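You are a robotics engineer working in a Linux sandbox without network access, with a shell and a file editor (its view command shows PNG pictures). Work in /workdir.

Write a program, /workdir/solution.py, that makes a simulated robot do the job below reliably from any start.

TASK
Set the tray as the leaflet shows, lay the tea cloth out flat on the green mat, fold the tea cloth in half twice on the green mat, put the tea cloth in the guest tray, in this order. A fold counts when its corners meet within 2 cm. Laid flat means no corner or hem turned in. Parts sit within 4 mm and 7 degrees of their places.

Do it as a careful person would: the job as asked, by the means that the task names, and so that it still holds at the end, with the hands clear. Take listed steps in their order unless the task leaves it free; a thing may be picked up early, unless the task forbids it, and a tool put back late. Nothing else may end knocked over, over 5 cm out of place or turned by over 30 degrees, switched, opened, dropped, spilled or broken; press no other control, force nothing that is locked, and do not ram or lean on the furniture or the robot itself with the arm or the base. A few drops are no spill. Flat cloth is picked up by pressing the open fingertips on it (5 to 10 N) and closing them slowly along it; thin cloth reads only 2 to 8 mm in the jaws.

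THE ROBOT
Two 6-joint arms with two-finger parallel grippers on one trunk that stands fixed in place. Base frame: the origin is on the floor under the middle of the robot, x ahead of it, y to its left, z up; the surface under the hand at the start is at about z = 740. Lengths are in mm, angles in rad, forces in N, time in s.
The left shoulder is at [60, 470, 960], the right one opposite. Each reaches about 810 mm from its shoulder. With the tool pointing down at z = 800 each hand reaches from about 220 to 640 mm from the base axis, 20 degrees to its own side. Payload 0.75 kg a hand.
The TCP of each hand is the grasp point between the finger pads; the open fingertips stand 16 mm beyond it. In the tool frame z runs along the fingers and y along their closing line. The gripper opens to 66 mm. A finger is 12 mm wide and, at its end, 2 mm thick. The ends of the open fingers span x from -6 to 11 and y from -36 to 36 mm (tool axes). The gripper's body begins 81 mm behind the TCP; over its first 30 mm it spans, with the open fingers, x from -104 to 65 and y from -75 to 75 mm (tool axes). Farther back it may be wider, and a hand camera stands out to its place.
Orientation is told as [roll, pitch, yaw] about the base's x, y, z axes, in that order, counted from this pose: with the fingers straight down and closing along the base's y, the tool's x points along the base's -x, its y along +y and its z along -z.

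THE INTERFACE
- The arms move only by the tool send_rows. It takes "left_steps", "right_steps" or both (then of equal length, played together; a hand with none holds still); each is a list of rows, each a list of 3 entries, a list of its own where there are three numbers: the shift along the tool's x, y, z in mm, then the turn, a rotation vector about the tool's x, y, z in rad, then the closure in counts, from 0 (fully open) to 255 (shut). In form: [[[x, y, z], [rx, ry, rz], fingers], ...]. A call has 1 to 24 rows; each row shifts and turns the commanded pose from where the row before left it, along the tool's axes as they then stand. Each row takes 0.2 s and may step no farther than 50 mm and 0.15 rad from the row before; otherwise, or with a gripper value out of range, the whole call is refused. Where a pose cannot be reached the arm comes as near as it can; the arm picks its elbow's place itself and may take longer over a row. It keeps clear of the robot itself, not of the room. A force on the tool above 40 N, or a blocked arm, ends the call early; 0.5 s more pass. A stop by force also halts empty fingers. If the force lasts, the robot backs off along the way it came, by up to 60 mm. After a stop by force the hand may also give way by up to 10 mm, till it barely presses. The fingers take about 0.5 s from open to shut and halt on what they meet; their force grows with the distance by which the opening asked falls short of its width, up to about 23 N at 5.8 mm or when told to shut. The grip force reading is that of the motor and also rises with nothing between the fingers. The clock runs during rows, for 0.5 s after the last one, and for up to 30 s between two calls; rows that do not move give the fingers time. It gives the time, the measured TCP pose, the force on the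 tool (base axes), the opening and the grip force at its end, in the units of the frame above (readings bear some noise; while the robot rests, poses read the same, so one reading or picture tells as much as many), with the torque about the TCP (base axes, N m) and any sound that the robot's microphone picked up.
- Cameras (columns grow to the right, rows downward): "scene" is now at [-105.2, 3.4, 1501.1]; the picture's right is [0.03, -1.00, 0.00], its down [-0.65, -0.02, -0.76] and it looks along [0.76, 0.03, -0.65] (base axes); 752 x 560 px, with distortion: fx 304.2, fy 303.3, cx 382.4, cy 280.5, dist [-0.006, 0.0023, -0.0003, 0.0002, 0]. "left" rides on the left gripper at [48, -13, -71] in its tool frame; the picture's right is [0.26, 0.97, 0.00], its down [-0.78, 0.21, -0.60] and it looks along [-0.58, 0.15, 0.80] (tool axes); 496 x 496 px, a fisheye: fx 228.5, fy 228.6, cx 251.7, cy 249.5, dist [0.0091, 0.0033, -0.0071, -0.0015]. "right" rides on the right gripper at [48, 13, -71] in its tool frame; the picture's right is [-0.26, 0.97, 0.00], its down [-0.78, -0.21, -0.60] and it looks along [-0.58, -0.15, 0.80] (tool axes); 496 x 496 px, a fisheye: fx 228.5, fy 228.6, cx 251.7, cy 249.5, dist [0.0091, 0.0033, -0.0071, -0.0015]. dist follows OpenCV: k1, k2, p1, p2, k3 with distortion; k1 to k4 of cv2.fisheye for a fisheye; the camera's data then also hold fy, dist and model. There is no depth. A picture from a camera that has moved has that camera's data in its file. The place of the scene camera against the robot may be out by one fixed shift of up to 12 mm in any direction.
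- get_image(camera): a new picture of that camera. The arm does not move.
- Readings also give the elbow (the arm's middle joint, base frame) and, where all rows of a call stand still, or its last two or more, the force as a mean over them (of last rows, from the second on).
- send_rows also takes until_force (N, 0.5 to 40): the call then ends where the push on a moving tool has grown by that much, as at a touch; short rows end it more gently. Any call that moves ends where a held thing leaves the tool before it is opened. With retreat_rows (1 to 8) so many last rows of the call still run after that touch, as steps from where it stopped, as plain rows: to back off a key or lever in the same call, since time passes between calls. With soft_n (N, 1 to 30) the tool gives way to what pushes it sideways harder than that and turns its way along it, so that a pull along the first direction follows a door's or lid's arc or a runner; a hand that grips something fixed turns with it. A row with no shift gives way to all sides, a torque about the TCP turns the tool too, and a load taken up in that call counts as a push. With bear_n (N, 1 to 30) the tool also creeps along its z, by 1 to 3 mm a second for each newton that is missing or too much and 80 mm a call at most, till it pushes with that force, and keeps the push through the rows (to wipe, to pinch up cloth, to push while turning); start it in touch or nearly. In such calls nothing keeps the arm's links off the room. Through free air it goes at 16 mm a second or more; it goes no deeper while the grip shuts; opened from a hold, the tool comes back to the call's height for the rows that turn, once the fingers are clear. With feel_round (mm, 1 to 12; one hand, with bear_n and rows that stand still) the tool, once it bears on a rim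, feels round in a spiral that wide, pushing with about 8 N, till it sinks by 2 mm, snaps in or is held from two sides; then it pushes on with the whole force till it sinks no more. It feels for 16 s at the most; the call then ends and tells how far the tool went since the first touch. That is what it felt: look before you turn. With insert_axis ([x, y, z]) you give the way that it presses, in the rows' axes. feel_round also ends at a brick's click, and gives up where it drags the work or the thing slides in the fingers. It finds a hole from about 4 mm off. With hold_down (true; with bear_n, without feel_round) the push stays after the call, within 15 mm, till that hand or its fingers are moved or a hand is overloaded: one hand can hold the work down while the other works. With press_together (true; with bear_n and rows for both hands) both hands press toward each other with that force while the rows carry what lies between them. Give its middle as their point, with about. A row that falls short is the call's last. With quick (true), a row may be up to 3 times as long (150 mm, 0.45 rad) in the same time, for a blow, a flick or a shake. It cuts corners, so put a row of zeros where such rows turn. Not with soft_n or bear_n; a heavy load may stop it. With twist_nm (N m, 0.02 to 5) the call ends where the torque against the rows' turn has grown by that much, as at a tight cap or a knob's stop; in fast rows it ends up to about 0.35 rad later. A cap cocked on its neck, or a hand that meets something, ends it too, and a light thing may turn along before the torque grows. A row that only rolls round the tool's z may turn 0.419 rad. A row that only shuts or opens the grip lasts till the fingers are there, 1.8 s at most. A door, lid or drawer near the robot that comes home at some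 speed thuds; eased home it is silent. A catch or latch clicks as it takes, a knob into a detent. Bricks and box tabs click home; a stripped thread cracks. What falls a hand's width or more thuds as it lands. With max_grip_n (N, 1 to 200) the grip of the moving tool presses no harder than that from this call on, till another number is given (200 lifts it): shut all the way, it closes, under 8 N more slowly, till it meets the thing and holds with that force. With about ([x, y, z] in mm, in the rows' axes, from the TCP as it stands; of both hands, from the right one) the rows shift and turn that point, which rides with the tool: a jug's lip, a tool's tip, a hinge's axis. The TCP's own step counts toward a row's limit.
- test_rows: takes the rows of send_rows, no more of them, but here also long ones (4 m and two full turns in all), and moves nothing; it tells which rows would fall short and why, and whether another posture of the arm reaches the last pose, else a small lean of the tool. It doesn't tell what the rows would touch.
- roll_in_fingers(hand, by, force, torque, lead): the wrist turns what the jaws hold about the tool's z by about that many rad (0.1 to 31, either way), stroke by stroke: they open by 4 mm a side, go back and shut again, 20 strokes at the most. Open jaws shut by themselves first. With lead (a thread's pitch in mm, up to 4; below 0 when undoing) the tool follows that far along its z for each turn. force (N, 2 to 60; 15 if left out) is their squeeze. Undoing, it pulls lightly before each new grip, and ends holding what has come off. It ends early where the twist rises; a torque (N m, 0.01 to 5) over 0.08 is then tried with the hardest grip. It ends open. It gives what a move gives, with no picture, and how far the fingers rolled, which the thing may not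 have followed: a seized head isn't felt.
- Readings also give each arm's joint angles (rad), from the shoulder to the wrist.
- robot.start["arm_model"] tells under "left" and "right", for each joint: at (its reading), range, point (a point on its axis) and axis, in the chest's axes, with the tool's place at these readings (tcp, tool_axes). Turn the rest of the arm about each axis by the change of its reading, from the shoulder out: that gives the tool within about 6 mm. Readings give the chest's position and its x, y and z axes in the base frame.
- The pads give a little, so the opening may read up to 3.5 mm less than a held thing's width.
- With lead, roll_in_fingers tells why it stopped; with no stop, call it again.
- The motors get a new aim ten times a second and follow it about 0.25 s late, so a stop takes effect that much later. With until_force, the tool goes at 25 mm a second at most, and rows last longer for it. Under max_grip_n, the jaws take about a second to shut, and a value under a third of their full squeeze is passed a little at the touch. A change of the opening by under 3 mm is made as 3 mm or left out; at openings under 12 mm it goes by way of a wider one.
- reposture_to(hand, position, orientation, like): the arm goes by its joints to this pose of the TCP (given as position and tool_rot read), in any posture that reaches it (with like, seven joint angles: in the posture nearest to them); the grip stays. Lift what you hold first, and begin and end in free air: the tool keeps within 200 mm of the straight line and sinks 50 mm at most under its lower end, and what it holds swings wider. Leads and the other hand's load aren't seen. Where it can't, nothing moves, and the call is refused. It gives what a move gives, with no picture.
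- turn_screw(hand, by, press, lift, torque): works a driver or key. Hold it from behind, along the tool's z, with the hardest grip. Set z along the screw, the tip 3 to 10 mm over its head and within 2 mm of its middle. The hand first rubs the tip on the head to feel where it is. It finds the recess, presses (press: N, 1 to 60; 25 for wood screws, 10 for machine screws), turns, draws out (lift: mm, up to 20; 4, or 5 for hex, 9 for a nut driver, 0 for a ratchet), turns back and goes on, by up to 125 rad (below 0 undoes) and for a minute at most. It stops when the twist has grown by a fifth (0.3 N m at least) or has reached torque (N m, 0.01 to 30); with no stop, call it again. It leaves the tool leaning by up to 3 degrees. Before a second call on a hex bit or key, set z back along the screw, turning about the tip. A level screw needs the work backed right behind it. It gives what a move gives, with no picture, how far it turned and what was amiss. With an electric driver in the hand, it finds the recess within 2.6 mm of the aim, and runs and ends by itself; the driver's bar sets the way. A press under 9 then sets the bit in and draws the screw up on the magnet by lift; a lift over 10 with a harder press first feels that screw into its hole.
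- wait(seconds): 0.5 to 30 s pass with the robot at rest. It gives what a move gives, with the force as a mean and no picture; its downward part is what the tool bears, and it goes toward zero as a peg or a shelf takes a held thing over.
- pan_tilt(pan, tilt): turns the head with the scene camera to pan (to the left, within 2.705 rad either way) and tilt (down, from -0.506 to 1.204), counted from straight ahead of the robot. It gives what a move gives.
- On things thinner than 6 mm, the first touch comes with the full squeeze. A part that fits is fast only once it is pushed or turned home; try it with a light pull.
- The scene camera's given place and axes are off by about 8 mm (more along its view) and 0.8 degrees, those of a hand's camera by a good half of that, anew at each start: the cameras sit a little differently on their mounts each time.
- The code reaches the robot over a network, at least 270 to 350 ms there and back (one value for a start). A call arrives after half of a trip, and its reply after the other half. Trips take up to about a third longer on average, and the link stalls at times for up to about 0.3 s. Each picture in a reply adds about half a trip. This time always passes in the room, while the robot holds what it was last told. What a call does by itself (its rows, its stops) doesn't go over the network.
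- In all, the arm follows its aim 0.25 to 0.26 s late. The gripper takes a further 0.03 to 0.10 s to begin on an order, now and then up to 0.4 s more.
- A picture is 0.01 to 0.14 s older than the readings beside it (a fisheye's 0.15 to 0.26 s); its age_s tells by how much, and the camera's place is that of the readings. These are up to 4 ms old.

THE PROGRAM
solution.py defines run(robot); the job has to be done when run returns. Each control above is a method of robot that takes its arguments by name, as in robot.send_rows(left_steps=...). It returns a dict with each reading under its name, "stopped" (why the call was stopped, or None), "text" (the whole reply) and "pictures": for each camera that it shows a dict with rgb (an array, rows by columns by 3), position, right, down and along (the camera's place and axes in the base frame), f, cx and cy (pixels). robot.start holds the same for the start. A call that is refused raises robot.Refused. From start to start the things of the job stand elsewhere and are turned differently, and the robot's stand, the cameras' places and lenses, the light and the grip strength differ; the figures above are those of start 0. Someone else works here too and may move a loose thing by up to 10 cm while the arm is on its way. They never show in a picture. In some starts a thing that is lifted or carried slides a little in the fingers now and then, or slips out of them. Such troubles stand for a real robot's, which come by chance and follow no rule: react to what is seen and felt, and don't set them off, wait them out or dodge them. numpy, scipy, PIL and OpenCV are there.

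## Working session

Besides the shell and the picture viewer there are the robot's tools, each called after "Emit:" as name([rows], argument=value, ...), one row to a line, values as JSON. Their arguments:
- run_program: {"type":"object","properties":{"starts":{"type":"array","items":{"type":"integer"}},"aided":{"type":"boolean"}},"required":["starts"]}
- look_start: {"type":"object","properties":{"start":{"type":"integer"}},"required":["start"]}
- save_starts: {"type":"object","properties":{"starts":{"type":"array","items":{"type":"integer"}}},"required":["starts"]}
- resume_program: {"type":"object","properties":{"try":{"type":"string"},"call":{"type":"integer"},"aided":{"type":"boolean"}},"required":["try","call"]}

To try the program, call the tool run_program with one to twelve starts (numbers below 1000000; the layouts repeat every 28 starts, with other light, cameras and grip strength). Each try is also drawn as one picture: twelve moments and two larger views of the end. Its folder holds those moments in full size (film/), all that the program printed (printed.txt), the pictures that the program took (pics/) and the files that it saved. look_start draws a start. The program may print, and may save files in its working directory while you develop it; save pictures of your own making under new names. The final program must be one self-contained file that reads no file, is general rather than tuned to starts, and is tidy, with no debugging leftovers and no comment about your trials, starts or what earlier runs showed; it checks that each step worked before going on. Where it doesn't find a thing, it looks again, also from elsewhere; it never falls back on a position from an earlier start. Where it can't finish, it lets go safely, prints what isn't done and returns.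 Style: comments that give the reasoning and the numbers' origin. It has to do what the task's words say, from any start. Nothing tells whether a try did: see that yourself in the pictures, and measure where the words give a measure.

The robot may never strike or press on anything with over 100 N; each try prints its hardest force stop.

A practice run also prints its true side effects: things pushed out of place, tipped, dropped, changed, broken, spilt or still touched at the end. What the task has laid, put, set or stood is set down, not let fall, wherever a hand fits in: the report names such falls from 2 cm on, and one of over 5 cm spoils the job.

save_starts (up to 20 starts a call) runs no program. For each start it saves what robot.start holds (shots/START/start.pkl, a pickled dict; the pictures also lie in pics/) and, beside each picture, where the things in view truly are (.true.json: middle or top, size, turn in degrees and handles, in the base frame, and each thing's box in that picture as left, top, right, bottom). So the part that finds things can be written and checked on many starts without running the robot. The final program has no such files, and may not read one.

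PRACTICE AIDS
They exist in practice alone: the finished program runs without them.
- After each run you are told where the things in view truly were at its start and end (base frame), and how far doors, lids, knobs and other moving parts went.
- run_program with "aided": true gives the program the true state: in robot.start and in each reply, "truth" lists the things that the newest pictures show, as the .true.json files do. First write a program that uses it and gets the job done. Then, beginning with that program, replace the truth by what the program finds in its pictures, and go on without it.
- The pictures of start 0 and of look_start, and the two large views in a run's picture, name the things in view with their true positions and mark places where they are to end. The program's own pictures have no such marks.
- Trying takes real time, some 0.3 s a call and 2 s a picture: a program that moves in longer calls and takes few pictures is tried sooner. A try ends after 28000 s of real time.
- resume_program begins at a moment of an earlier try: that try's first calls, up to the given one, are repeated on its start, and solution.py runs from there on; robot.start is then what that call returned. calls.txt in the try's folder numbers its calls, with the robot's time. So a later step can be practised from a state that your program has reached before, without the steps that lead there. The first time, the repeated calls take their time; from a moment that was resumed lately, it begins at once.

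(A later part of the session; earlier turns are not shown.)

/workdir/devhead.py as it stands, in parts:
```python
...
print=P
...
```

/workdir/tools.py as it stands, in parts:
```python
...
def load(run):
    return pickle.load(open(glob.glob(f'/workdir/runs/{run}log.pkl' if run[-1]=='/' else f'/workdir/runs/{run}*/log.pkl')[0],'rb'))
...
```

```bash
cd /workdir && cat > t54.py <<'E'
import sys,glob,re,numpy as np
np.set_printoptions(precision=0,suppress=True,linewidth=250)
for d in sorted(glob.glob(f'runs/{sys.argv[1]}_start*'),key=lambda d:int(d.split('start')[1])):
    print(d[5:]); order=None
    for l in open(d+'/out.txt'):
        m=re.match(r'\[(\d+)\] (\w+) (.*)',l)
        if not m: continue
        n,tag,t=m.groups()
        if tag in('laid','shut','down','tab','stowed','lifted'):
            C=np.array(eval(re.search(r' C (\[\[.*?\]\])',t)[1])); tips=np.array(eval(re.search(r'tips (\[\[.*?\]\])',t)[1])); w=re.search(r' w (\[.*?\])',t)[1]
        elif tag=='foot': C=np.array(eval(re.search(r'true (\[\[.*?\]\])',t)[1])); w=re.search(r'seen (\[.*?\])',t)[1]; tips=None
        elif tag=='SURVEY' and t.split()[0] in('second_fold','into_tray','slide_packet'): C=np.array(eval(re.search(r'(\[\[.*?\]\])',t)[1])); tag='S_'+t.split()[0][:6]; w=re.search(r'box \d+ \d+|$',t)[0]; tips=None
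        else: continue
        if tag=='lifted': continue
        if tag=='laid':
            i=np.argsort(-C[:,0]); far=sorted(i[:2],key=lambda k:-C[k,2]); top=far[0]; 
            # near corner of the top layer is the neighbour of the far top corner
            nt=[k for k in i[2:] if (k-top)%2==1][0]; nb=[k for k in i[2:] if k!=nt][0]; order=[far[1],far[0],nt,nb]
        if order is None: continue
        c=C[order]
        if tag in('laid','shut','foot'): print('  %-9s'%tag,n,'far top-bot',c[1]-c[0],'near top-bot',c[2]-c[3],w, '' if tips is None or tag=='laid' else ('tip->',c[2]-tips[1],c[3]-tips[1]))
        else: print('  %-9s'%tag,n,'rel bottom',*(c[1:,:2]-c[0,:2]),'z',c[:,2]-740,w,'' if tips is None or tag!='down' else ('tipR',tips[1]-c[0]))
E
python3 t54.py 110
```

```text
110_start57
  laid      139 far top-bot [ 1 -2  6] near top-bot [3 5 4] [2.2, 32.2] 
  shut      149 far top-bot [ 1 -1  6] near top-bot [2 1 8] [2.2, 2.4] ('tip->', array([-14,  -6, -11]), array([-16,  -7, -19]))
  foot      156 far top-bot [ 1 -2  6] near top-bot [-1  7  9] [ 464.1 -117.1   -1.6] 
  down      160 rel bottom [2 0] [-41  12] [-48   6] z [ 4 13 10  8] [2.4, 2.4] ('tipR', array([-35,  29,   8]))
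  S_second  173 rel bottom [ 3 -1] [17 23] [ 8 12] z [ 2  9  1 20] box 156 158 
  S_slide_  181 rel bottom [1 4] [-17  22] [-10  10] z [ 1  7  1 16] box 170 161 
  tab       192 rel bottom [2 2] [-18  21] [-9  1] z [ 1  6  1 16] [59.4, 7.8] 
  stowed    195 rel bottom [ 3 -5] [-16  14] [-9 -6] z [ 8 13  8 22] [59.4, 7.8] 
  S_into_t  199 rel bottom [ 3 -5] [-16  14] [-8 -6] z [ 8 13  7 21] box 156 170 
  S_slide_  207 rel bottom [ 4 -5] [-15  13] [-8 -6] z [ 8 13  7 21] box 163 167 
  S_slide_  213 rel bottom [ 3 -4] [-16  14] [-9 -5] z [ 9 13  7 21] box 164 165 
  S_slide_  215 rel bottom [ 3 -4] [-16  14] [-9 -5] z [ 9 13  7 21] box 166 162 
110_start58
  laid      141 far top-bot [-10 -14   3] near top-bot [-7 -1  8] [2.2, 32.3] 
  shut      151 far top-bot [-11 -14   2] near top-bot [-10  -2   6] [2.2, 10.2] ('tip->', array([-34,   3,   1]), array([-24,   5,  -5]))
  foot      159 far top-bot [-10 -11   5] near top-bot [ 3 -2 10] [459.2 -60.1  -1.7] 
  down      163 rel bottom [-12 -12] [-29   4] [-38   6] z [ 1  5 32 25] [2.2, 2.4] ('tipR', array([-37,  20,  12]))
  S_second  172 rel bottom [-13 -11] [15  6] [1 6] z [ 1  6  2 10] box 148 165 
  S_slide_  180 rel bottom [ 10 -13] [-8 18] [-10   7] z [1 5 2 7] box 163 158 
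  tab       191 rel bottom [ 11 -11] [-9 17] [-10   1] z [1 4 1 9] [59.2, 7.7] 
  stowed    194 rel bottom [  9 -13] [-17  22] [-12  -7] z [ 7 11  7 22] [59.2, 7.7] 
  S_into_t  198 rel bottom [  8 -12] [-17  23] [-13  -6] z [ 7 12  7 22] box 159 169 
  S_into_t  200 rel bottom [  8 -12] [-17  23] [-13  -6] z [ 7 12  7 22] box 158 169 
110_start60
  laid      105 far top-bot [ -8 -13   3] near top-bot [-6 -5  6] [2.8, 32.2] 
  shut      115 far top-bot [ -8 -12   3] near top-bot [ -5 -14   6] [2.8, 2.3] ('tip->', array([-23, -17, -11]), array([-18,  -3, -17]))
  foot      122 far top-bot [-10 -11   3] near top-bot [ 19 -13   1] [ 462.2 -110.9   -1.7] 
  down      126 rel bottom [-10 -11] [-44  -4] [-48  15] z [ 1  1 19 26] [3.0, 2.3] ('tipR', array([-40,  21,   9]))
  S_second  135 rel bottom [ -9 -11] [-17  -8] [-31   0] z [ 1  3 16 35] box 159 156 
  S_slide_  144 rel bottom [11 -9] [ 6 -9] [  1 -30] z [ 1  2 14 32] box 168 153 
  tab       155 rel bottom [10 -9] [  4 -11] [  0 -32] z [ 1  1  4 28] [59.6, 8.1] 
  stowed    158 rel bottom [ 10 -10] [ -2 -10] [ -7 -38] z [ 7  9 11 34] [59.6, 8.1] 
  S_into_t  162 rel bottom [10 -9] [ -2 -11] [ -6 -39] z [ 7  9 11 34] box 159 170 
  S_into_t  164 rel bottom [10 -9] [ -2 -11] [ -6 -39] z [ 7  9 11 34] box 159 170 
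110_start64
  laid      162 far top-bot [ 7 -4  8] near top-bot [11 -6  2] [2.4, 31.9] 
  shut      172 far top-bot [ 8 -6  8] near top-bot [  4  -3 -11] [2.4, 2.4] ('tip->', array([-40,  -9,   9]), array([-44,  -6,  20]))
  foot      179 far top-bot [ 7 -5  8] near top-bot [ 5 -4 -5] [ 431.1 -106.7   -1.5] 
  down      186 rel bottom [ 6 -5] [-10  21] [-10  26] z [ 1 13 35 39] [3.0, 2.4] ('tipR', array([-32,  20,  15]))
  S_second  197 rel bottom [ 7 -6] [35 30] [ 5 44] z [ 1 10  5 42] box 148 157 
  S_slide_  205 rel bottom [6 8] [-29  37] [-39  -7] z [ 1  8  6 52] box 161 155 
  S_slide_  211 rel bottom [5 8] [-33  33] [-34 -22] z [ 1  8  6 53] box 162 156 
  tab       221 rel bottom [4 8] [-29  28] [-29 -22] z [ 1  8  7 50] [59.9, 3.0] 
  stowed    224 rel bottom [4 7] [-12  24] [-24  12] z [ 7 14 12 11] [59.9, 3.0] 
  S_into_t  228 rel bottom [4 8] [-12  24] [-24  12] z [ 7 14 11 11] box 168 163 
110_start65
  laid      136 far top-bot [ 8 -2  7] near top-bot [9 7 4] [2.0, 32.2] 
  shut      146 far top-bot [ 7 -2  7] near top-bot [9 2 8] [2.0, 2.3] ('tip->', array([-8, -2, -6]), array([-17,  -4, -14]))
  foot      153 far top-bot [ 6 -4  7] near top-bot [ 2 13  0] [455.3 -89.6  -1.5] 
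  down      157 rel bottom [ 8 -3] [-38   5] [-38  -6] z [ 1  9 13 18] [2.3, 2.3] ('tipR', array([-37,  18,  11]))
  S_second  170 rel bottom [ 8 -1] [ 5 19] [-6 11] z [ 1  8 21 26] box 157 156 
  S_slide_  179 rel bottom [2 8] [-18  11] [-14  -4] z [ 1  8 17 24] box 164 154 
  tab       190 rel bottom [2 8] [-16   8] [-13 -10] z [ 1  8 17 23] [59.7, 7.0] 
  stowed    193 rel bottom [5 5] [-13  -1] [-10 -21] z [ 7 14 25 30] [59.7, 7.2] 
  S_into_t  197 rel bottom [4 5] [-13   0] [-10 -21] z [ 7 14 23 31] box 161 157 
  S_into_t  199 rel bottom [4 5] [-13   0] [-10 -21] z [ 7 14 23 31] box 161 157 
110_start70
  laid      190 far top-bot [-10 -27   1] near top-bot [-10 -10   3] [2.4, 32.2] 
  shut      200 far top-bot [-12 -29   2] near top-bot [-15  -7   9] [2.4, 2.4] ('tip->', array([-35, -10,  11]), array([-20,  -3,   2]))
  foot      207 far top-bot [-21 -25   2] near top-bot [ 2  4 17] [ 446.1 -117.9   -1.7] 
  down      211 rel bottom [-23 -26] [-42   4] [-56  -3] z [ 1  3 33 27] [2.4, 2.4] ('tipR', array([-57,  13,  11]))
  S_second  220 rel bottom [-22 -26] [-16  -4] [-44  -3] z [ 1  2  4 36] box 155 167 
  S_slide_  228 rel bottom [ 25 -23] [  2 -16] [  1 -43] z [ 1  2  3 35] box 169 160 
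110_start72
  laid      181 far top-bot [ 6 -2  0] near top-bot [10 -4  1] [2.2, 32.2] 
  shut      191 far top-bot [ 6 -3  0] near top-bot [ 6  0 -4] [2.2, 2.5] ('tip->', array([-33,  -9,   4]), array([-39,  -9,   8]))
  foot      198 far top-bot [ 5 -3  0] near top-bot [ 1  0 -2] [ 442.  -114.5   -1.5] 
  down      202 rel bottom [ 5 -3] [-23  18] [-24  14] z [ 2  2 32 35] [2.5, 2.2] ('tipR', array([-39,  26,  12]))
  S_second  215 rel bottom [ 6 -1] [ 9 23] [10 21] z [1 2 2 3] box 147 155 
110_start73
  laid      114 far top-bot [-11 -12   3] near top-bot [-2 -4  0] [2.2, 32.3] 
  shut      124 far top-bot [-11 -12   3] near top-bot [-16  -6  11] [2.3, 2.4] ('tip->', array([-35,  -8,  -1]), array([-19,  -2, -12]))
  foot      131 far top-bot [-13 -10   1] near top-bot [ 6 -4 21] [ 459.4 -105.2   -1.7] 
  down      135 rel bottom [-14  -9] [-24  11] [-39  10] z [ 2  4 30 18] [2.3, 2.5] ('tipR', array([-28,  29,  12]))
  S_second  144 rel bottom [-14  -9] [19 10] [-9  6] z [ 2  4 13 15] box 168 159 
  S_slide_  152 rel bottom [ 10 -12] [-18  17] [ -5 -11] z [ 1  4 16 18] box 161 168 
  tab       163 rel bottom [ 11 -12] [-15  16] [ -1 -20] z [ 1  4 11 11] [59.3, 7.9] 
  stowed    166 rel bottom [  9 -11] [-18  10] [ -5 -25] z [ 7 10 19 21] [59.3, 8.0] 
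  S_into_t  170 rel bottom [ 10 -11] [-17  10] [ -3 -24] z [ 7 10 19 20] box 157 167 
  S_into_t  172 rel bottom [ 10 -11] [-17  10] [ -3 -24] z [ 7 10 19 20] box 157 167 
110_start74
  laid      161 far top-bot [1 0 1] near top-bot [3 1 1] [2.4, 32.3] 
  shut      171 far top-bot [1 1 2] near top-bot [10 -5  1] [2.0, 2.4] ('tip->', array([-19,  -7,  -7]), array([-29,  -2,  -8]))
  foot      178 far top-bot [2 0 2] near top-bot [ 2  7 -7] [ 458.  -105.5   -1.6] 
  down      182 rel bottom [2 0] [-35   9] [-32   2] z [ 7  9 21 27] [2.6, 2.4] ('tipR', array([-38,  27,   7]))
  S_second  195 rel bottom [3 1] [-18  14] [-4  8] z [7 8 7 8] box 137 158 
  S_slide_  203 rel bottom [-1  3] [-19 -12] [-12  -1] z [5 6 8 5] box 167 138 
  tab       213 rel bottom [-1  3] [-17 -14] [-11  -2] z [5 5 6 5] [59.5, 7.0] 
  stowed    216 rel bottom [0 2] [-16 -16] [-10   0] z [11 13 12 12] [59.5, 3.7] 
  S_into_t  220 rel bottom [0 2] [-17 -16] [-10   1] z [11 12 11 12] box 162 143 
110_start77
  laid      114 far top-bot [-9 -9  4] near top-bot [-3 -4  8] [2.3, 32.2] 
  shut      124 far top-bot [-7 -8  4] near top-bot [ -9 -12   5] [2.3, 2.6] ('tip->', array([-28, -12,  -9]), array([-19,   0, -14]))
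  foot      131 far top-bot [-15  -8   5] near top-bot [10 -2  9] [ 463.5 -106.3   -1.7] 
  down      135 rel bottom [-13  -7] [-35   9] [-50  14] z [ 4  8 23 23] [2.3, 2.3] ('tipR', array([-34,  31,   8]))
  S_second  144 rel bottom [-13  -7] [7 8] [-19   6] z [ 1  7  8 15] box 159 156 
  S_slide_  153 rel bottom [  5 -13] [-11   9] [-10  -8] z [ 1  6  1 13] box 161 161 
  tab       164 rel bottom [  6 -11] [-10  12] [ -9 -16] z [1 5 1 9] [59.4, 7.2] 
  stowed    167 rel bottom [  4 -13] [-17   9] [ -6 -26] z [ 7 12  7 15] [59.4, 7.0] 
  S_into_t  171 rel bottom [  5 -14] [-16   8] [ -5 -26] z [ 7 12  7 15] box 152 171 
  S_into_t  173 rel bottom [  5 -14] [-16   8] [ -5 -26] z [ 7 12  7 15] box 152 171 
110_start78
  laid      186 far top-bot [ -8 -13   4] near top-bot [-6 -6  8] [2.2, 32.0] 
  shut      196 far top-bot [ -9 -13   3] near top-bot [-14 -14  -1] [2.2, 2.2] ('tip->', array([-27,  -9, -13]), array([-13,   5, -12]))
  foot      203 far top-bot [-10 -11   3] near top-bot [ 3 -7  8] [463.6 -99.   -1.8] 
  down      207 rel bottom [-10  -7] [-44  -1] [-52   6] z [ 4 16 21 18] [2.2, 2.2] ('tipR', array([-40,  23,   9]))
  S_second  216 rel bottom [-8 -9] [-12  -4] [-28   3] z [ 3  7 27 28] box 161 155 
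  S_slide_  224 rel bottom [ 9 -9] [ 2 -7] [ -5 -22] z [ 3  7 27 28] box 163 151 
  tab       235 rel bottom [ 9 -9] [  8 -15] [  0 -34] z [ 2  5 13 27] [59.0, 2.9] 
  stowed    238 rel bottom [  9 -10] [  9 -15] [  1 -35] z [ 7 10 15 37] [59.0, 2.9] 
  S_into_t  242 rel bottom [  9 -10] [  8 -14] [  0 -34] z [ 7 10 14 37] box 160 160 
110_start82
  laid      194 far top-bot [ 1 -4  4] near top-bot [5 3 7] [2.3, 31.9] 
  shut      204 far top-bot [ 2 -4  4] near top-bot [  2 -13   7] [2.3, 2.5] ('tip->', array([-20,  -9, -10]), array([-22,   4, -17]))
  foot      211 far top-bot [ 1 -4  4] near top-bot [12  7  8] [ 457.8 -109.3   -1.5] 
  down      215 rel bottom [ 2 -2] [-36   9] [-51  13] z [ 5 10 21 30] [2.3, 2.5] ('tipR', array([-40,  24,  10]))
  S_second  228 rel bottom [ 2 -3] [15 19] [0 9] z [ 6  9  1 18] box 150 158 
```

```bash
cd /workdir && grep -n "HEMS_INSET =\|END_TAB =" /tmp/src_106/84_folding.py; for s in 57 64 65 72 74 82 58 60 70 73 77 78; do echo "== $s"; grep -B3 "> first_fold" runs/110_start$s/out.txt | grep SURVEY | cut -c1-170; grep -A12 "> first_fold" runs/110_start$s/out.txt | grep -E "aim off|press|pinched|'left'|lifted|laid" | cut -c1-210; done
```

```text
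245:END_TAB = 33.0
246:HEMS_INSET = 46.0
== 57
[113] SURVEY stroke t 257 area 0.97 lack 0.4 1.00 747.00 [[313, -200, 746], [612, -183, 741], [595, 111, 741], [297, 97, 744]] [299, 298, 297, 294, 420, 421]
[117] aim off [1.8, -1.2]
[119] press ('l', 'x 1.3 y 1.3 z 0.7 roll 0.4 tilt 0 F 7 up -2') ('r', 'x 0.3 y 0.4 z 2.1 roll 0.2 tilt 0 F 8 up -2')
[122] pinched [2.2, 2.0] [[336.0, -198.0, 747.0], [580.0, -186.0, 741.0], [565.0, 112.0, 741.0], [324.0, 99.0, 744.0]]
[125] {'left': np.float64(-0.04365706666146707), 'right': np.float64(-6.887174400070393)}
[127] lifted tips [[448, 91, 904], [463, -170, 908]] w [2.2, 2.0] C [[455, -202, 771], [461, -198, 775], [452, 98, 769], [449, 98, 772]] [7, 3, 300, 296] 921.00
[139] laid tips [[345, -58, 758], [290, -640, 984]] w [2.2, 32.2] C [[638, -166, 749], [637, -164, 743], [336, -186, 742], [339, -181, 746]] [2, 5, 300, 301] 768.00
== 64
[121] SURVEY stroke t 301 area 0.98 lack 0.6 1.00 750.00 [[311, -247, 750], [603, -253, 746], [605, 46, 746], [308, 48, 741]] [292, 297, 295, 299, 415, 421]
[125] aim off [-1.2, -0.3]
[131] press ('l', 'x -3.1 y 2.5 z 1.1 roll 0.3 tilt 7 F 6 up -6') ('r', 'x -1.6 y 1.4 z 2.2 roll -0.1 tilt 0 F 8 up 3')
[136] press ('l', 'x -0.3 y -0.1 z 1.3 roll 0.2 tilt 7 F 7 up -5')
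[141] press ('l', 'x -0.1 y 0.7 z 1.3 roll 0.6 tilt 7 F 6 up -8')
[144] pinched [2.4, 2.4] [[337.0, -244.0, 751.0], [572.0, -242.0, 746.0], [558.0, 58.0, 745.0], [341.0, 51.0, 741.0]]
[147] {'left': np.float64(-14.698248195959906), 'right': np.float64(-2.3541898210767584)}
[149] lifted tips [[454, 40, 907], [455, -223, 907]] w [2.4, 2.2] C [[442, -246, 773], [468, -239, 774], [454, 59, 787], [444, 48, 779]] [27, 15, 294, 298] 923.00
[162] laid tips [[344, -60, 761], [292, -640, 986]] w [2.4, 31.9] C [[635, -164, 749], [628, -160, 741], [327, -174, 741], [338, -180, 743]] [8, 13, 297, 301] 771.00
== 65
[108] SURVEY stroke t 253 area 0.96 lack 0.8 0.99 748.00 [[312, -149, 746], [607, -135, 743], [608, 158, 743], [311, 146, 743]] [295, 297, 295, 293, 426, 408]
[112] aim off [0.4, -0.4]
[115] press ('l', 'x 0.6 y -0.1 z 1.3 roll -0.1 tilt 0 F 8 up -2') ('r', 'x -0.4 y 0.3 z 2.4 roll 0.0 tilt 0 F 9 up 0')
[118] pinched [2.3, 2.0] [[334.0, -141.0, 747.0], [574.0, -141.0, 743.0], [581.0, 153.0, 743.0], [354.0, 152.0, 743.0]]
[121] {'left': np.float64(12.341547493380077), 'right': np.float64(-7.420322979199042)}
[123] lifted tips [[460, 141, 904], [456, -120, 905]] w [2.3, 2.0] C [[445, -149, 770], [471, -139, 775], [471, 152, 771], [458, 148, 777]] [28, 14, 297, 291] 919.00
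[136] laid tips [[343, -50, 761], [289, -641, 987]] w [2.0, 32.2] C [[635, -153, 748], [627, -151, 741], [330, -175, 741], [339, -168, 745]] [8, 11, 296, 298] 771.00
== 72
[153] SURVEY stroke t 383 area 0.98 lack 0.8 1.00 748.00 [[331, -139, 741], [631, -121, 741], [610, 178, 741], [312, 155, 741]] [301, 299, 295, 300, 422, 422]
[157] aim off [-0.8, -0.2]
[160] press ('l', 'x 2.8 y 0.3 z 1.2 roll 0.2 tilt 0 F 9 up 0') ('r', 'x -0.0 y -1.2 z 1.4 roll -0.2 tilt 0 F 7 up -2')
[163] pinched [2.2, 2.2] [[360.0, -139.0, 741.0], [599.0, -113.0, 741.0], [567.0, 183.0, 741.0], [341.0, 156.0, 741.0]]
[166] {'left': np.float64(-10.42912765498778), 'right': np.float64(-6.917370505500671)}
[168] lifted tips [[467, 153, 905], [483, -111, 904]] w [2.2, 2.2] C [[490, -135, 768], [483, -124, 770], [466, 174, 785], [466, 159, 771]] [13, 15, 294, 298] 920.00
[181] laid tips [[343, -50, 760], [288, -640, 985]] w [2.2, 32.2] C [[636, -152, 741], [630, -150, 741], [330, -170, 743], [340, -174, 744]] [6, 10, 297, 301] 771.00
== 74
[128] SURVEY stroke t 311 area 0.96 lack 0.6 1.00 747.00 [[315, -127, 741], [612, -121, 741], [603, 174, 741], [307, 166, 742]] [297, 296, 293, 295, 417, 419]
[132] aim off [-1.2, -0.1]
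[136] press ('l', 'x 2.9 y 1.0 z 2.2 roll 0.1 tilt 0 F 8 up 1') ('r', 'x -2.2 y -1.9 z 1.6 roll -0.3 tilt 0 F 6 up -2')
[140] press ('r', 'x -0.1 y -0.9 z 1.7 roll -0.4 tilt 0 F 6 up -4')
[143] pinched [2.4, 2.2] [[346.0, -129.0, 741.0], [583.0, -123.0, 741.0], [578.0, 172.0, 741.0], [338.0, 166.0, 742.0]]
[146] {'left': np.float64(5.780730405870216), 'right': np.float64(0.37712843125223117)}
[148] lifted tips [[456, 164, 905], [463, -101, 905]] w [2.4, 2.2] C [[458, -128, 770], [460, -125, 774], [458, 168, 769], [445, 169, 772]] [4, 13, 297, 293] 919.00
[161] laid tips [[343, -46, 759], [290, -640, 987]] w [2.4, 32.3] C [[636, -149, 748], [635, -149, 747], [339, -174, 746], [342, -173, 747]] [1, 3, 295, 297] 768.00
== 82
[158] SURVEY stroke t 386 area 0.97 lack 0.5 1.00 749.00 [[297, -192, 745], [594, -201, 741], [602, 99, 746], [307, 107, 743]] [297, 295, 299, 300, 422, 421]
[162] aim off [-2.1, -1.3]
[165] press ('l', 'x 1.2 y 2.6 z 1.3 roll 0.0 tilt 0 F 8 up -2') ('r', 'x -4.5 y -2.9 z 1.8 roll -0.9 tilt 0 F 9 up -4')
[169] press ('l', 'x -0.2 y -0.3 z 1.4 roll 0.0 tilt 0 F 6 up -4') ('r', 'x -1.2 y 0.8 z 1.4 roll -0.0 tilt 0 F 6 up -2')
[173] press ('l', 'x -0.4 y 0.2 z 1.1 roll 0.3 tilt 0 F 6 up -2') ('r', 'x -2.6 y -1.9 z 2.0 roll -0.5 tilt 0 F 5 up -5')
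[176] pinched [2.1, 2.1] [[326.0, -194.0, 746.0], [559.0, -202.0, 741.0], [574.0, 97.0, 746.0], [337.0, 105.0, 743.0]]
[179] {'left': np.float64(4.481484147621956), 'right': np.float64(-3.9458192189519252)}
[181] lifted tips [[459, 95, 907], [449, -166, 901]] w [2.1, 2.1] C [[439, -194, 767], [446, -190, 770], [458, 107, 773], [449, 108, 773]] [8, 9, 302, 297] 921.00
[194] laid tips [[343, -58, 758], [289, -639, 987]] w [2.3, 31.9] C [[638, -158, 752], [637, -154, 748], [337, -188, 741], [342, -185, 748]] [4, 6, 297, 302] 768.00
== 58
[114] SURVEY stroke t 259 area 0.96 lack 0.5 1.00 748.00 [[253, 186, 748], [253, -106, 741], [551, -109, 747], [553, 191, 741]] [292, 300, 300, 298, 419, 422]
[118] aim off [1.9, -0.0]
[122] press ('l', 'x -0.9 y 0.9 z 2.4 roll 0.3 tilt 0 F 9 up 2') ('r', 'x -0.7 y 0.1 z 2.4 roll -0.1 tilt 0 F 8 up 1')
[125] pinched [2.2, 2.2] [[279.0, 190.0, 748.0], [281.0, -106.0, 741.0], [522.0, -108.0, 747.0], [517.0, 191.0, 741.0]]
[128] {'left': np.float64(-7.226557276894738), 'right': np.float64(3.353072791938871)}
[130] lifted tips [[408, 172, 907], [410, -89, 905]] w [2.2, 2.2] C [[403, 200, 772], [404, -99, 770], [407, -104, 769], [416, 195, 776]] [299, 299, 14, 6] 919.00
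[141] laid tips [[328, -16, 757], [290, -639, 983]] w [2.2, 32.3] C [[309, -142, 749], [606, -125, 744], [616, -111, 741], [316, -141, 741]] [297, 301, 7, 17] 765.00
== 60
[75] SURVEY stroke t 183 area 0.96 lack 0.7 0.99 749.00 [[311, 95, 746], [313, -201, 741], [605, -205, 749], [608, 91, 743]] [296, 296, 297, 292, 420, 415]
[79] aim off [0.3, 0.2]
[84] press ('l', 'x -0.4 y 0.6 z 0.9 roll 0.2 tilt 0 F 8 up 1') ('r', 'x 1.8 y -1.0 z 1.9 roll -0.1 tilt 0 F 7 up -0')
[87] pinched [2.8, 2.3] [[336.0, 94.0, 746.0], [342.0, -203.0, 741.0], [579.0, -204.0, 747.0], [574.0, 94.0, 743.0]]
[90] {'left': np.float64(-6.331017731743486), 'right': np.float64(3.8115814255793765)}
[92] lifted tips [[462, 66, 903], [461, -197, 907]] w [2.8, 2.3] C [[470, 92, 769], [460, -206, 772], [466, -211, 770], [481, 84, 773]] [299, 296, 14, 8] 919.00
[105] laid tips [[344, -59, 759], [290, -640, 988]] w [2.8, 32.2] C [[322, -183, 747], [619, -169, 744], [627, -156, 741], [328, -178, 741]] [297, 300, 8, 15] 768.00
== 70
[152] SURVEY stroke t 378 area 0.95 lack 1.0 0.99 755.00 [[604, -203, 746], [599, 95, 744], [305, 98, 744], [306, -194, 744]] [298, 292, 298, 294, 424, 412]
[156] aim off [-0.3, 1.7]
[161] press ('l', 'x -1.5 y 3.1 z 2.1 roll 0.4 tilt 0 F 9 up -1') ('r', 'x -2.9 y 0.8 z 1.3 roll -0.1 tilt 0 F 9 up 1')
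[165] press ('l', 'x -0.5 y 0.4 z 2.1 roll 0.2 tilt 0 F 8 up -4')
[170] press ('l', 'x -0.7 y 2.1 z 2.3 roll 0.7 tilt 0 F 7 up -7')
[173] pinched [2.4, 2.4] [[575.0, -203.0, 747.0], [569.0, 96.0, 744.0], [338.0, 98.0, 746.0], [341.0, -200.0, 744.0]]
[176] {'left': np.float64(-1.1601312353499083), 'right': np.float64(7.4700536551043655)}
[178] lifted tips [[452, 87, 902], [457, -178, 905]] w [2.4, 2.4] C [[468, -207, 770], [467, 91, 770], [448, 95, 768], [460, -202, 775]] [298, 297, 9, 19] 917.00
[190] laid tips [[340, -57, 756], [288, -638, 985]] w [2.4, 32.2] C [[639, -142, 741], [341, -179, 741], [331, -189, 744], [629, -169, 742]] [300, 299, 29, 14] 765.00
== 73
[84] SURVEY stroke t 201 area 0.96 lack 0.7 1.00 750.00 [[290, 120, 741], [305, -174, 741], [602, -161, 741], [589, 137, 744]] [294, 298, 299, 297, 420, 421]
[88] aim off [0.5, -0.0]
[93] press ('l', 'x -0.8 y 1.4 z 1.0 roll 0.1 tilt 0 F 8 up 1') ('r', 'x 1.2 y -1.4 z 3.3 roll 0.0 tilt 0 F 9 up -0')
[96] pinched [2.3, 2.3] [[322.0, 125.0, 741.0], [327.0, -168.0, 742.0], [572.0, -165.0, 741.0], [557.0, 134.0, 744.0]]
[99] {'left': np.float64(-7.543903651253359), 'right': np.float64(-2.77366032295339)}
[101] lifted tips [[440, 107, 903], [452, -155, 908]] w [2.3, 2.3] C [[457, 128, 772], [438, -165, 773], [452, -172, 771], [457, 126, 772]] [294, 298, 2, 16] 921.00
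[114] laid tips [[343, -57, 758], [291, -641, 986]] w [2.2, 32.3] C [[324, -181, 741], [615, -170, 744], [626, -158, 741], [326, -177, 741]] [291, 301, 4, 16] 767.00
== 77
[87] SURVEY stroke t 204 area 0.96 lack 0.8 1.00 748.00 [[304, 86, 748], [304, -210, 743], [599, -210, 742], [603, 88, 743]] [296, 298, 299, 295, 418, 422]
[91] aim off [1.4, -1.2]
[94] press ('l', 'x 0.5 y 0.1 z 1.1 roll 0.2 tilt 0 F 8 up -2') ('r', 'x 1.4 y -0.0 z 1.7 roll 0.1 tilt 0 F 8 up -1')
[97] pinched [2.3, 2.3] [[333.0, 89.0, 748.0], [333.0, -208.0, 743.0], [569.0, -212.0, 741.0], [569.0, 88.0, 743.0]]
[100] {'left': np.float64(-2.852243931850154), 'right': np.float64(-2.1585856411848425)}
[102] lifted tips [[452, 66, 907], [452, -198, 905]] w [2.3, 2.3] C [[451, 93, 774], [438, -205, 772], [450, -210, 769], [469, 88, 778]] [298, 299, 19, 14] 921.00
[114] laid tips [[343, -59, 759], [290, -640, 986]] w [2.3, 32.2] C [[325, -185, 749], [620, -169, 745], [629, -160, 741], [328, -181, 741]] [295, 302, 5, 13] 768.00
== 78
[155] SURVEY stroke t 382 area 0.96 lack 0.7 1.00 747.00 [[312, 172, 745], [307, -125, 742], [606, -131, 741], [609, 164, 747]] [297, 295, 297, 299, 422, 418]
[159] aim off [-0.9, -1.5]
[162] press ('l', 'x -1.4 y 2.1 z 1.6 roll 0.3 tilt 0 F 8 up -4') ('r', 'x 0.6 y -0.2 z 2.1 roll -0.1 tilt 0 F 8 up -1')
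[167] press ('l', 'x -0.1 y 1.9 z 1.7 roll 0.6 tilt 0 F 9 up -6')
[170] pinched [2.2, 2.2] [[344.0, 174.0, 746.0], [332.0, -123.0, 743.0], [573.0, -131.0, 741.0], [575.0, 165.0, 747.0]]
[173] {'left': np.float64(-3.385224148124493), 'right': np.float64(-4.897392600877026)}
[175] lifted tips [[462, 146, 905], [457, -116, 907]] w [2.2, 2.2] C [[471, 172, 770], [452, -124, 771], [453, -131, 772], [481, 165, 778]] [297, 297, 12, 7] 920.00
[186] laid tips [[343, -45, 759], [292, -641, 982]] w [2.2, 32.0] C [[325, -174, 749], [620, -156, 746], [628, -143, 742], [331, -168, 741]] [296, 298, 8, 15] 767.00
```

```bash
cd /workdir; ls runs/110_start57/pics | tail -30; cat all.sh
```

```text
182_scene.json
182_scene.png
189_scene.json
189_scene.png
190_scene.json
190_scene.png
194_scene.json
194_scene.png
195_left.json
195_left.png
196_right.json
196_right.png
208_scene.json
208_scene.png
217_scene.json
217_scene.png
220_right.json
220_right.png
228_scene.json
228_scene.png
231_scene.json
231_scene.png
235_scene.json
235_scene.png
243_scene.json
243_scene.png
249_scene.json
249_scene.png
251_scene.json
251_scene.png
#!/bin/bash
# all.sh RUNDIR skip : all pictures of a run from the skip-th on
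python3 ${3:-t26.py} $1:$(python3 -c "
from tools import *
L=load('$1/')
print(','.join([str(i) for i,(n,k,r) in enumerate(L) if n=='get_image'][$2:]))")
```

```bash
cd /workdir && cat t26.py; cat tools.py | head -60; python3 - <<'E'
from tools import *
L=load('110_start57/')
for i,(n,k,r) in enumerate(L):
    if n=='get_image' and i>135: print(i,k)
E
```

```text
"t26.py run_dir:i,j ... : hand pictures as they are, scene pictures zoomed on the cloth"
import sys; from tools import *
ims=[]
for spec in sys.argv[1:]:
    run,idx=spec.split(':'); run+='/'; L=load(run)
    idx=[i for i,(n,k,r) in enumerate(L) if n=='get_image' and k.get('survey','')[:4] in idx.split(',')] if not idx[0].isdigit() else map(int,idx.split(','))
    for i in idx:
        n,k,r=L[i]; c=r['pictures'][k['camera']]
        if k['camera']=='scene':
            t=[t for t in r['truth'] if t['name']=='tea cloth'][0]; m=np.array(t['centre'],float); im=lookat(c,m,330,400)
        else: im=cv2.resize(c['rgb'][40:420,60:440],(400,400),interpolation=cv2.INTER_CUBIC)
        im=(255*(im/255.)**.65).astype(np.uint8).copy(); cv2.putText(im,'%s %d %s'%(run,i,k.get('survey','')),(3,14),0,.5,(255,255,0),1); ims.append(im)
sheet(ims,4,'a')
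import numpy as np, cv2, pickle, glob, json
from PIL import Image
def load(run):
    return pickle.load(open(glob.glob(f'/workdir/runs/{run}log.pkl' if run[-1]=='/' else f'/workdir/runs/{run}*/log.pkl')[0],'rb'))
def project(c,P):
    P=np.asarray(P,float)-c['position']
    x,y,z=P@c['right'],P@c['down'],P@c['along']; k=c['dist']
    if c['model']=='fisheye':
        r=np.hypot(x,y)+1e-9; t=np.arctan2(r,z); t2=t*t
        s=t*(1+t2*(k[0]+t2*(k[1]+t2*(k[2]+t2*k[3]))))/r; u,v=x*s,y*s
    else:
        a,b=x/z,y/z; r2=a*a+b*b; s=1+r2*(k[0]+r2*(k[1]+r2*k[4]))
        u=a*s+2*k[2]*a*b+k[3]*(r2+2*a*a); v=b*s+k[2]*(r2+2*b*b)+2*k[3]*a*b
    return np.stack([c['cx']+c['f']*u,c['cy']+c['fy']*v],-1)
def plane(c,o,ex,ey,w,h,interp=cv2.INTER_CUBIC):
    i,j=np.meshgrid(np.arange(w)-w/2,np.arange(h)-h/2)
    uv=project(c,np.array(o)+i[...,None]*np.array(ex)+j[...,None]*np.array(ey)).astype(np.float32)
    return cv2.remap(c['rgb'],uv[...,0],uv[...,1],interp)
def lookat(c,P,span=100,n=400):
    d=np.array(P)-c['position']; d/=np.linalg.norm(d); ex=np.cross(d,[0,0,1.]); ex/=np.linalg.norm(ex); ey=np.cross(d,ex)
    return plane(c,P,ex*span/n,ey*span/n,n,n)
def sheet(ims,cols,name):
    h=max(i.shape[0] for i in ims); w=max(i.shape[1] for i in ims); rows=-(-len(ims)//cols)
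    W=np.zeros((rows*h,cols*w,3),np.uint8)
    for k,i in enumerate(ims):
        if i.ndim==2: i=np.dstack([i]*3)
        W[k//cols*h:k//cols*h+i.shape[0],k%cols*w:k%cols*w+i.shape[1]]=i
    Image.fromarray(W).save('/workdir/v/'+name+'.png')
def pics(run,cams=None,first=0,cols=4,name='a',scale=1.0,gamma=1.0):
    L=load(run); ims=[]; idx=[]
    for i,(n,k,r) in enumerate(L):
        if i>=first and n=='get_image' and (cams is None or k['camera'] in cams):
            im=r['pictures'][k['camera']]['rgb']
            if k['camera']=='scene': im=im[32:528,128:624]
            im=(255*(im/255.)**gamma).astype(np.uint8)
            im=cv2.resize(im,None,fx=scale,fy=scale,interpolation=cv2.INTER_AREA); cv2.putText(im,str(i),(5,20),0,.6,(255,255,0),2); ims.append(im); idx.append(i)
    sheet(ims,cols,name); return idx
def views(run,S=None,call=None):
    "calibrated Views of a run: {index:View}, calibration"
    import dev
    S=S or dev.ns(); d=glob.glob(f'/workdir/runs/{run}'+'*'*(run[-1]!='/'))[0]; sn=pickle.load(open(d+'/snap.pkl','rb'))
    v=pickle.loads(sn[call or max(sn)])[1]; c=S.Calibration(v['mat'],v['tray']); c.value=v; out={}; op={'left':66,'right':66}
    for i,(n,k,r) in enumerate(load(run)):
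        for h in op: op[h]=r.get(h+'_grip_width',op[h])
        if n=='get_image':
            w=S.View(k['camera'],r['pictures'][k['camera']]); w.opening=op.get(k['camera']); w.truth={t['name']:t for t in r.get('truth') or []}; out[i]=c.place(w)
    gain=pickle.loads(sn[call or max(sn)])[2].get('gain')
    if gain:
        for w in out.values(): w.image*=gain[w.name]
    else:
        for n in ('scene','left','right'):
            vs=[w for w in out.values() if w.name==n]
            if vs: c.balance(vs)
    return out,c,S
def up(im,g=.8): return (255*(np.clip(im,0,255)/255.)**g).astype(np.uint8)[::-1,::-1].copy()
def plans(run,size=160,scale=.4,cols=4,z=742,first=0,marks=True,cams=('left','right')):
    V,c,S=views(run); L=load(run); ims=[]; C=None
    for i,v in V.items():
        t=v.truth
        if 'green mat' in t: m=t['green mat']['top'][:2]
139 {'camera': 'scene', 'survey': 'laid'}
141 {'camera': 'scene', 'survey': 'raised'}
144 {'camera': 'right'}
146 {'camera': 'scene', 'survey': 'under'}
149 {'camera': 'scene', 'survey': 'shut'}
155 {'camera': 'scene', 'survey': 'foot'}
156 {'camera': 'scene'}
160 {'camera': 'scene', 'survey': 'down'}
161 {'camera': 'left', 'survey': 'down'}
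162 {'camera': 'right', 'survey': 'down'}
173 {'camera': 'scene', 'survey': 'second'}
181 {'camera': 'scene', 'survey': 'slide_'}
184 {'camera': 'right'}
192 {'camera': 'scene', 'survey': 'tab'}
195 {'camera': 'scene', 'survey': 'stowed'}
199 {'camera': 'scene', 'survey': 'into_t'}
207 {'camera': 'scene', 'survey': 'slide_'}
213 {'camera': 'scene', 'survey': 'slide_'}
215 {'camera': 'scene', 'survey': 'slide_'}
```

```bash
cd /workdir && python3 t26.py 110_start57:149,156,160,162,173,184,192,195,199 110_start74:182,184,195 110_start65:157,159,170 110_start64:186
```

```text
(no output)
```

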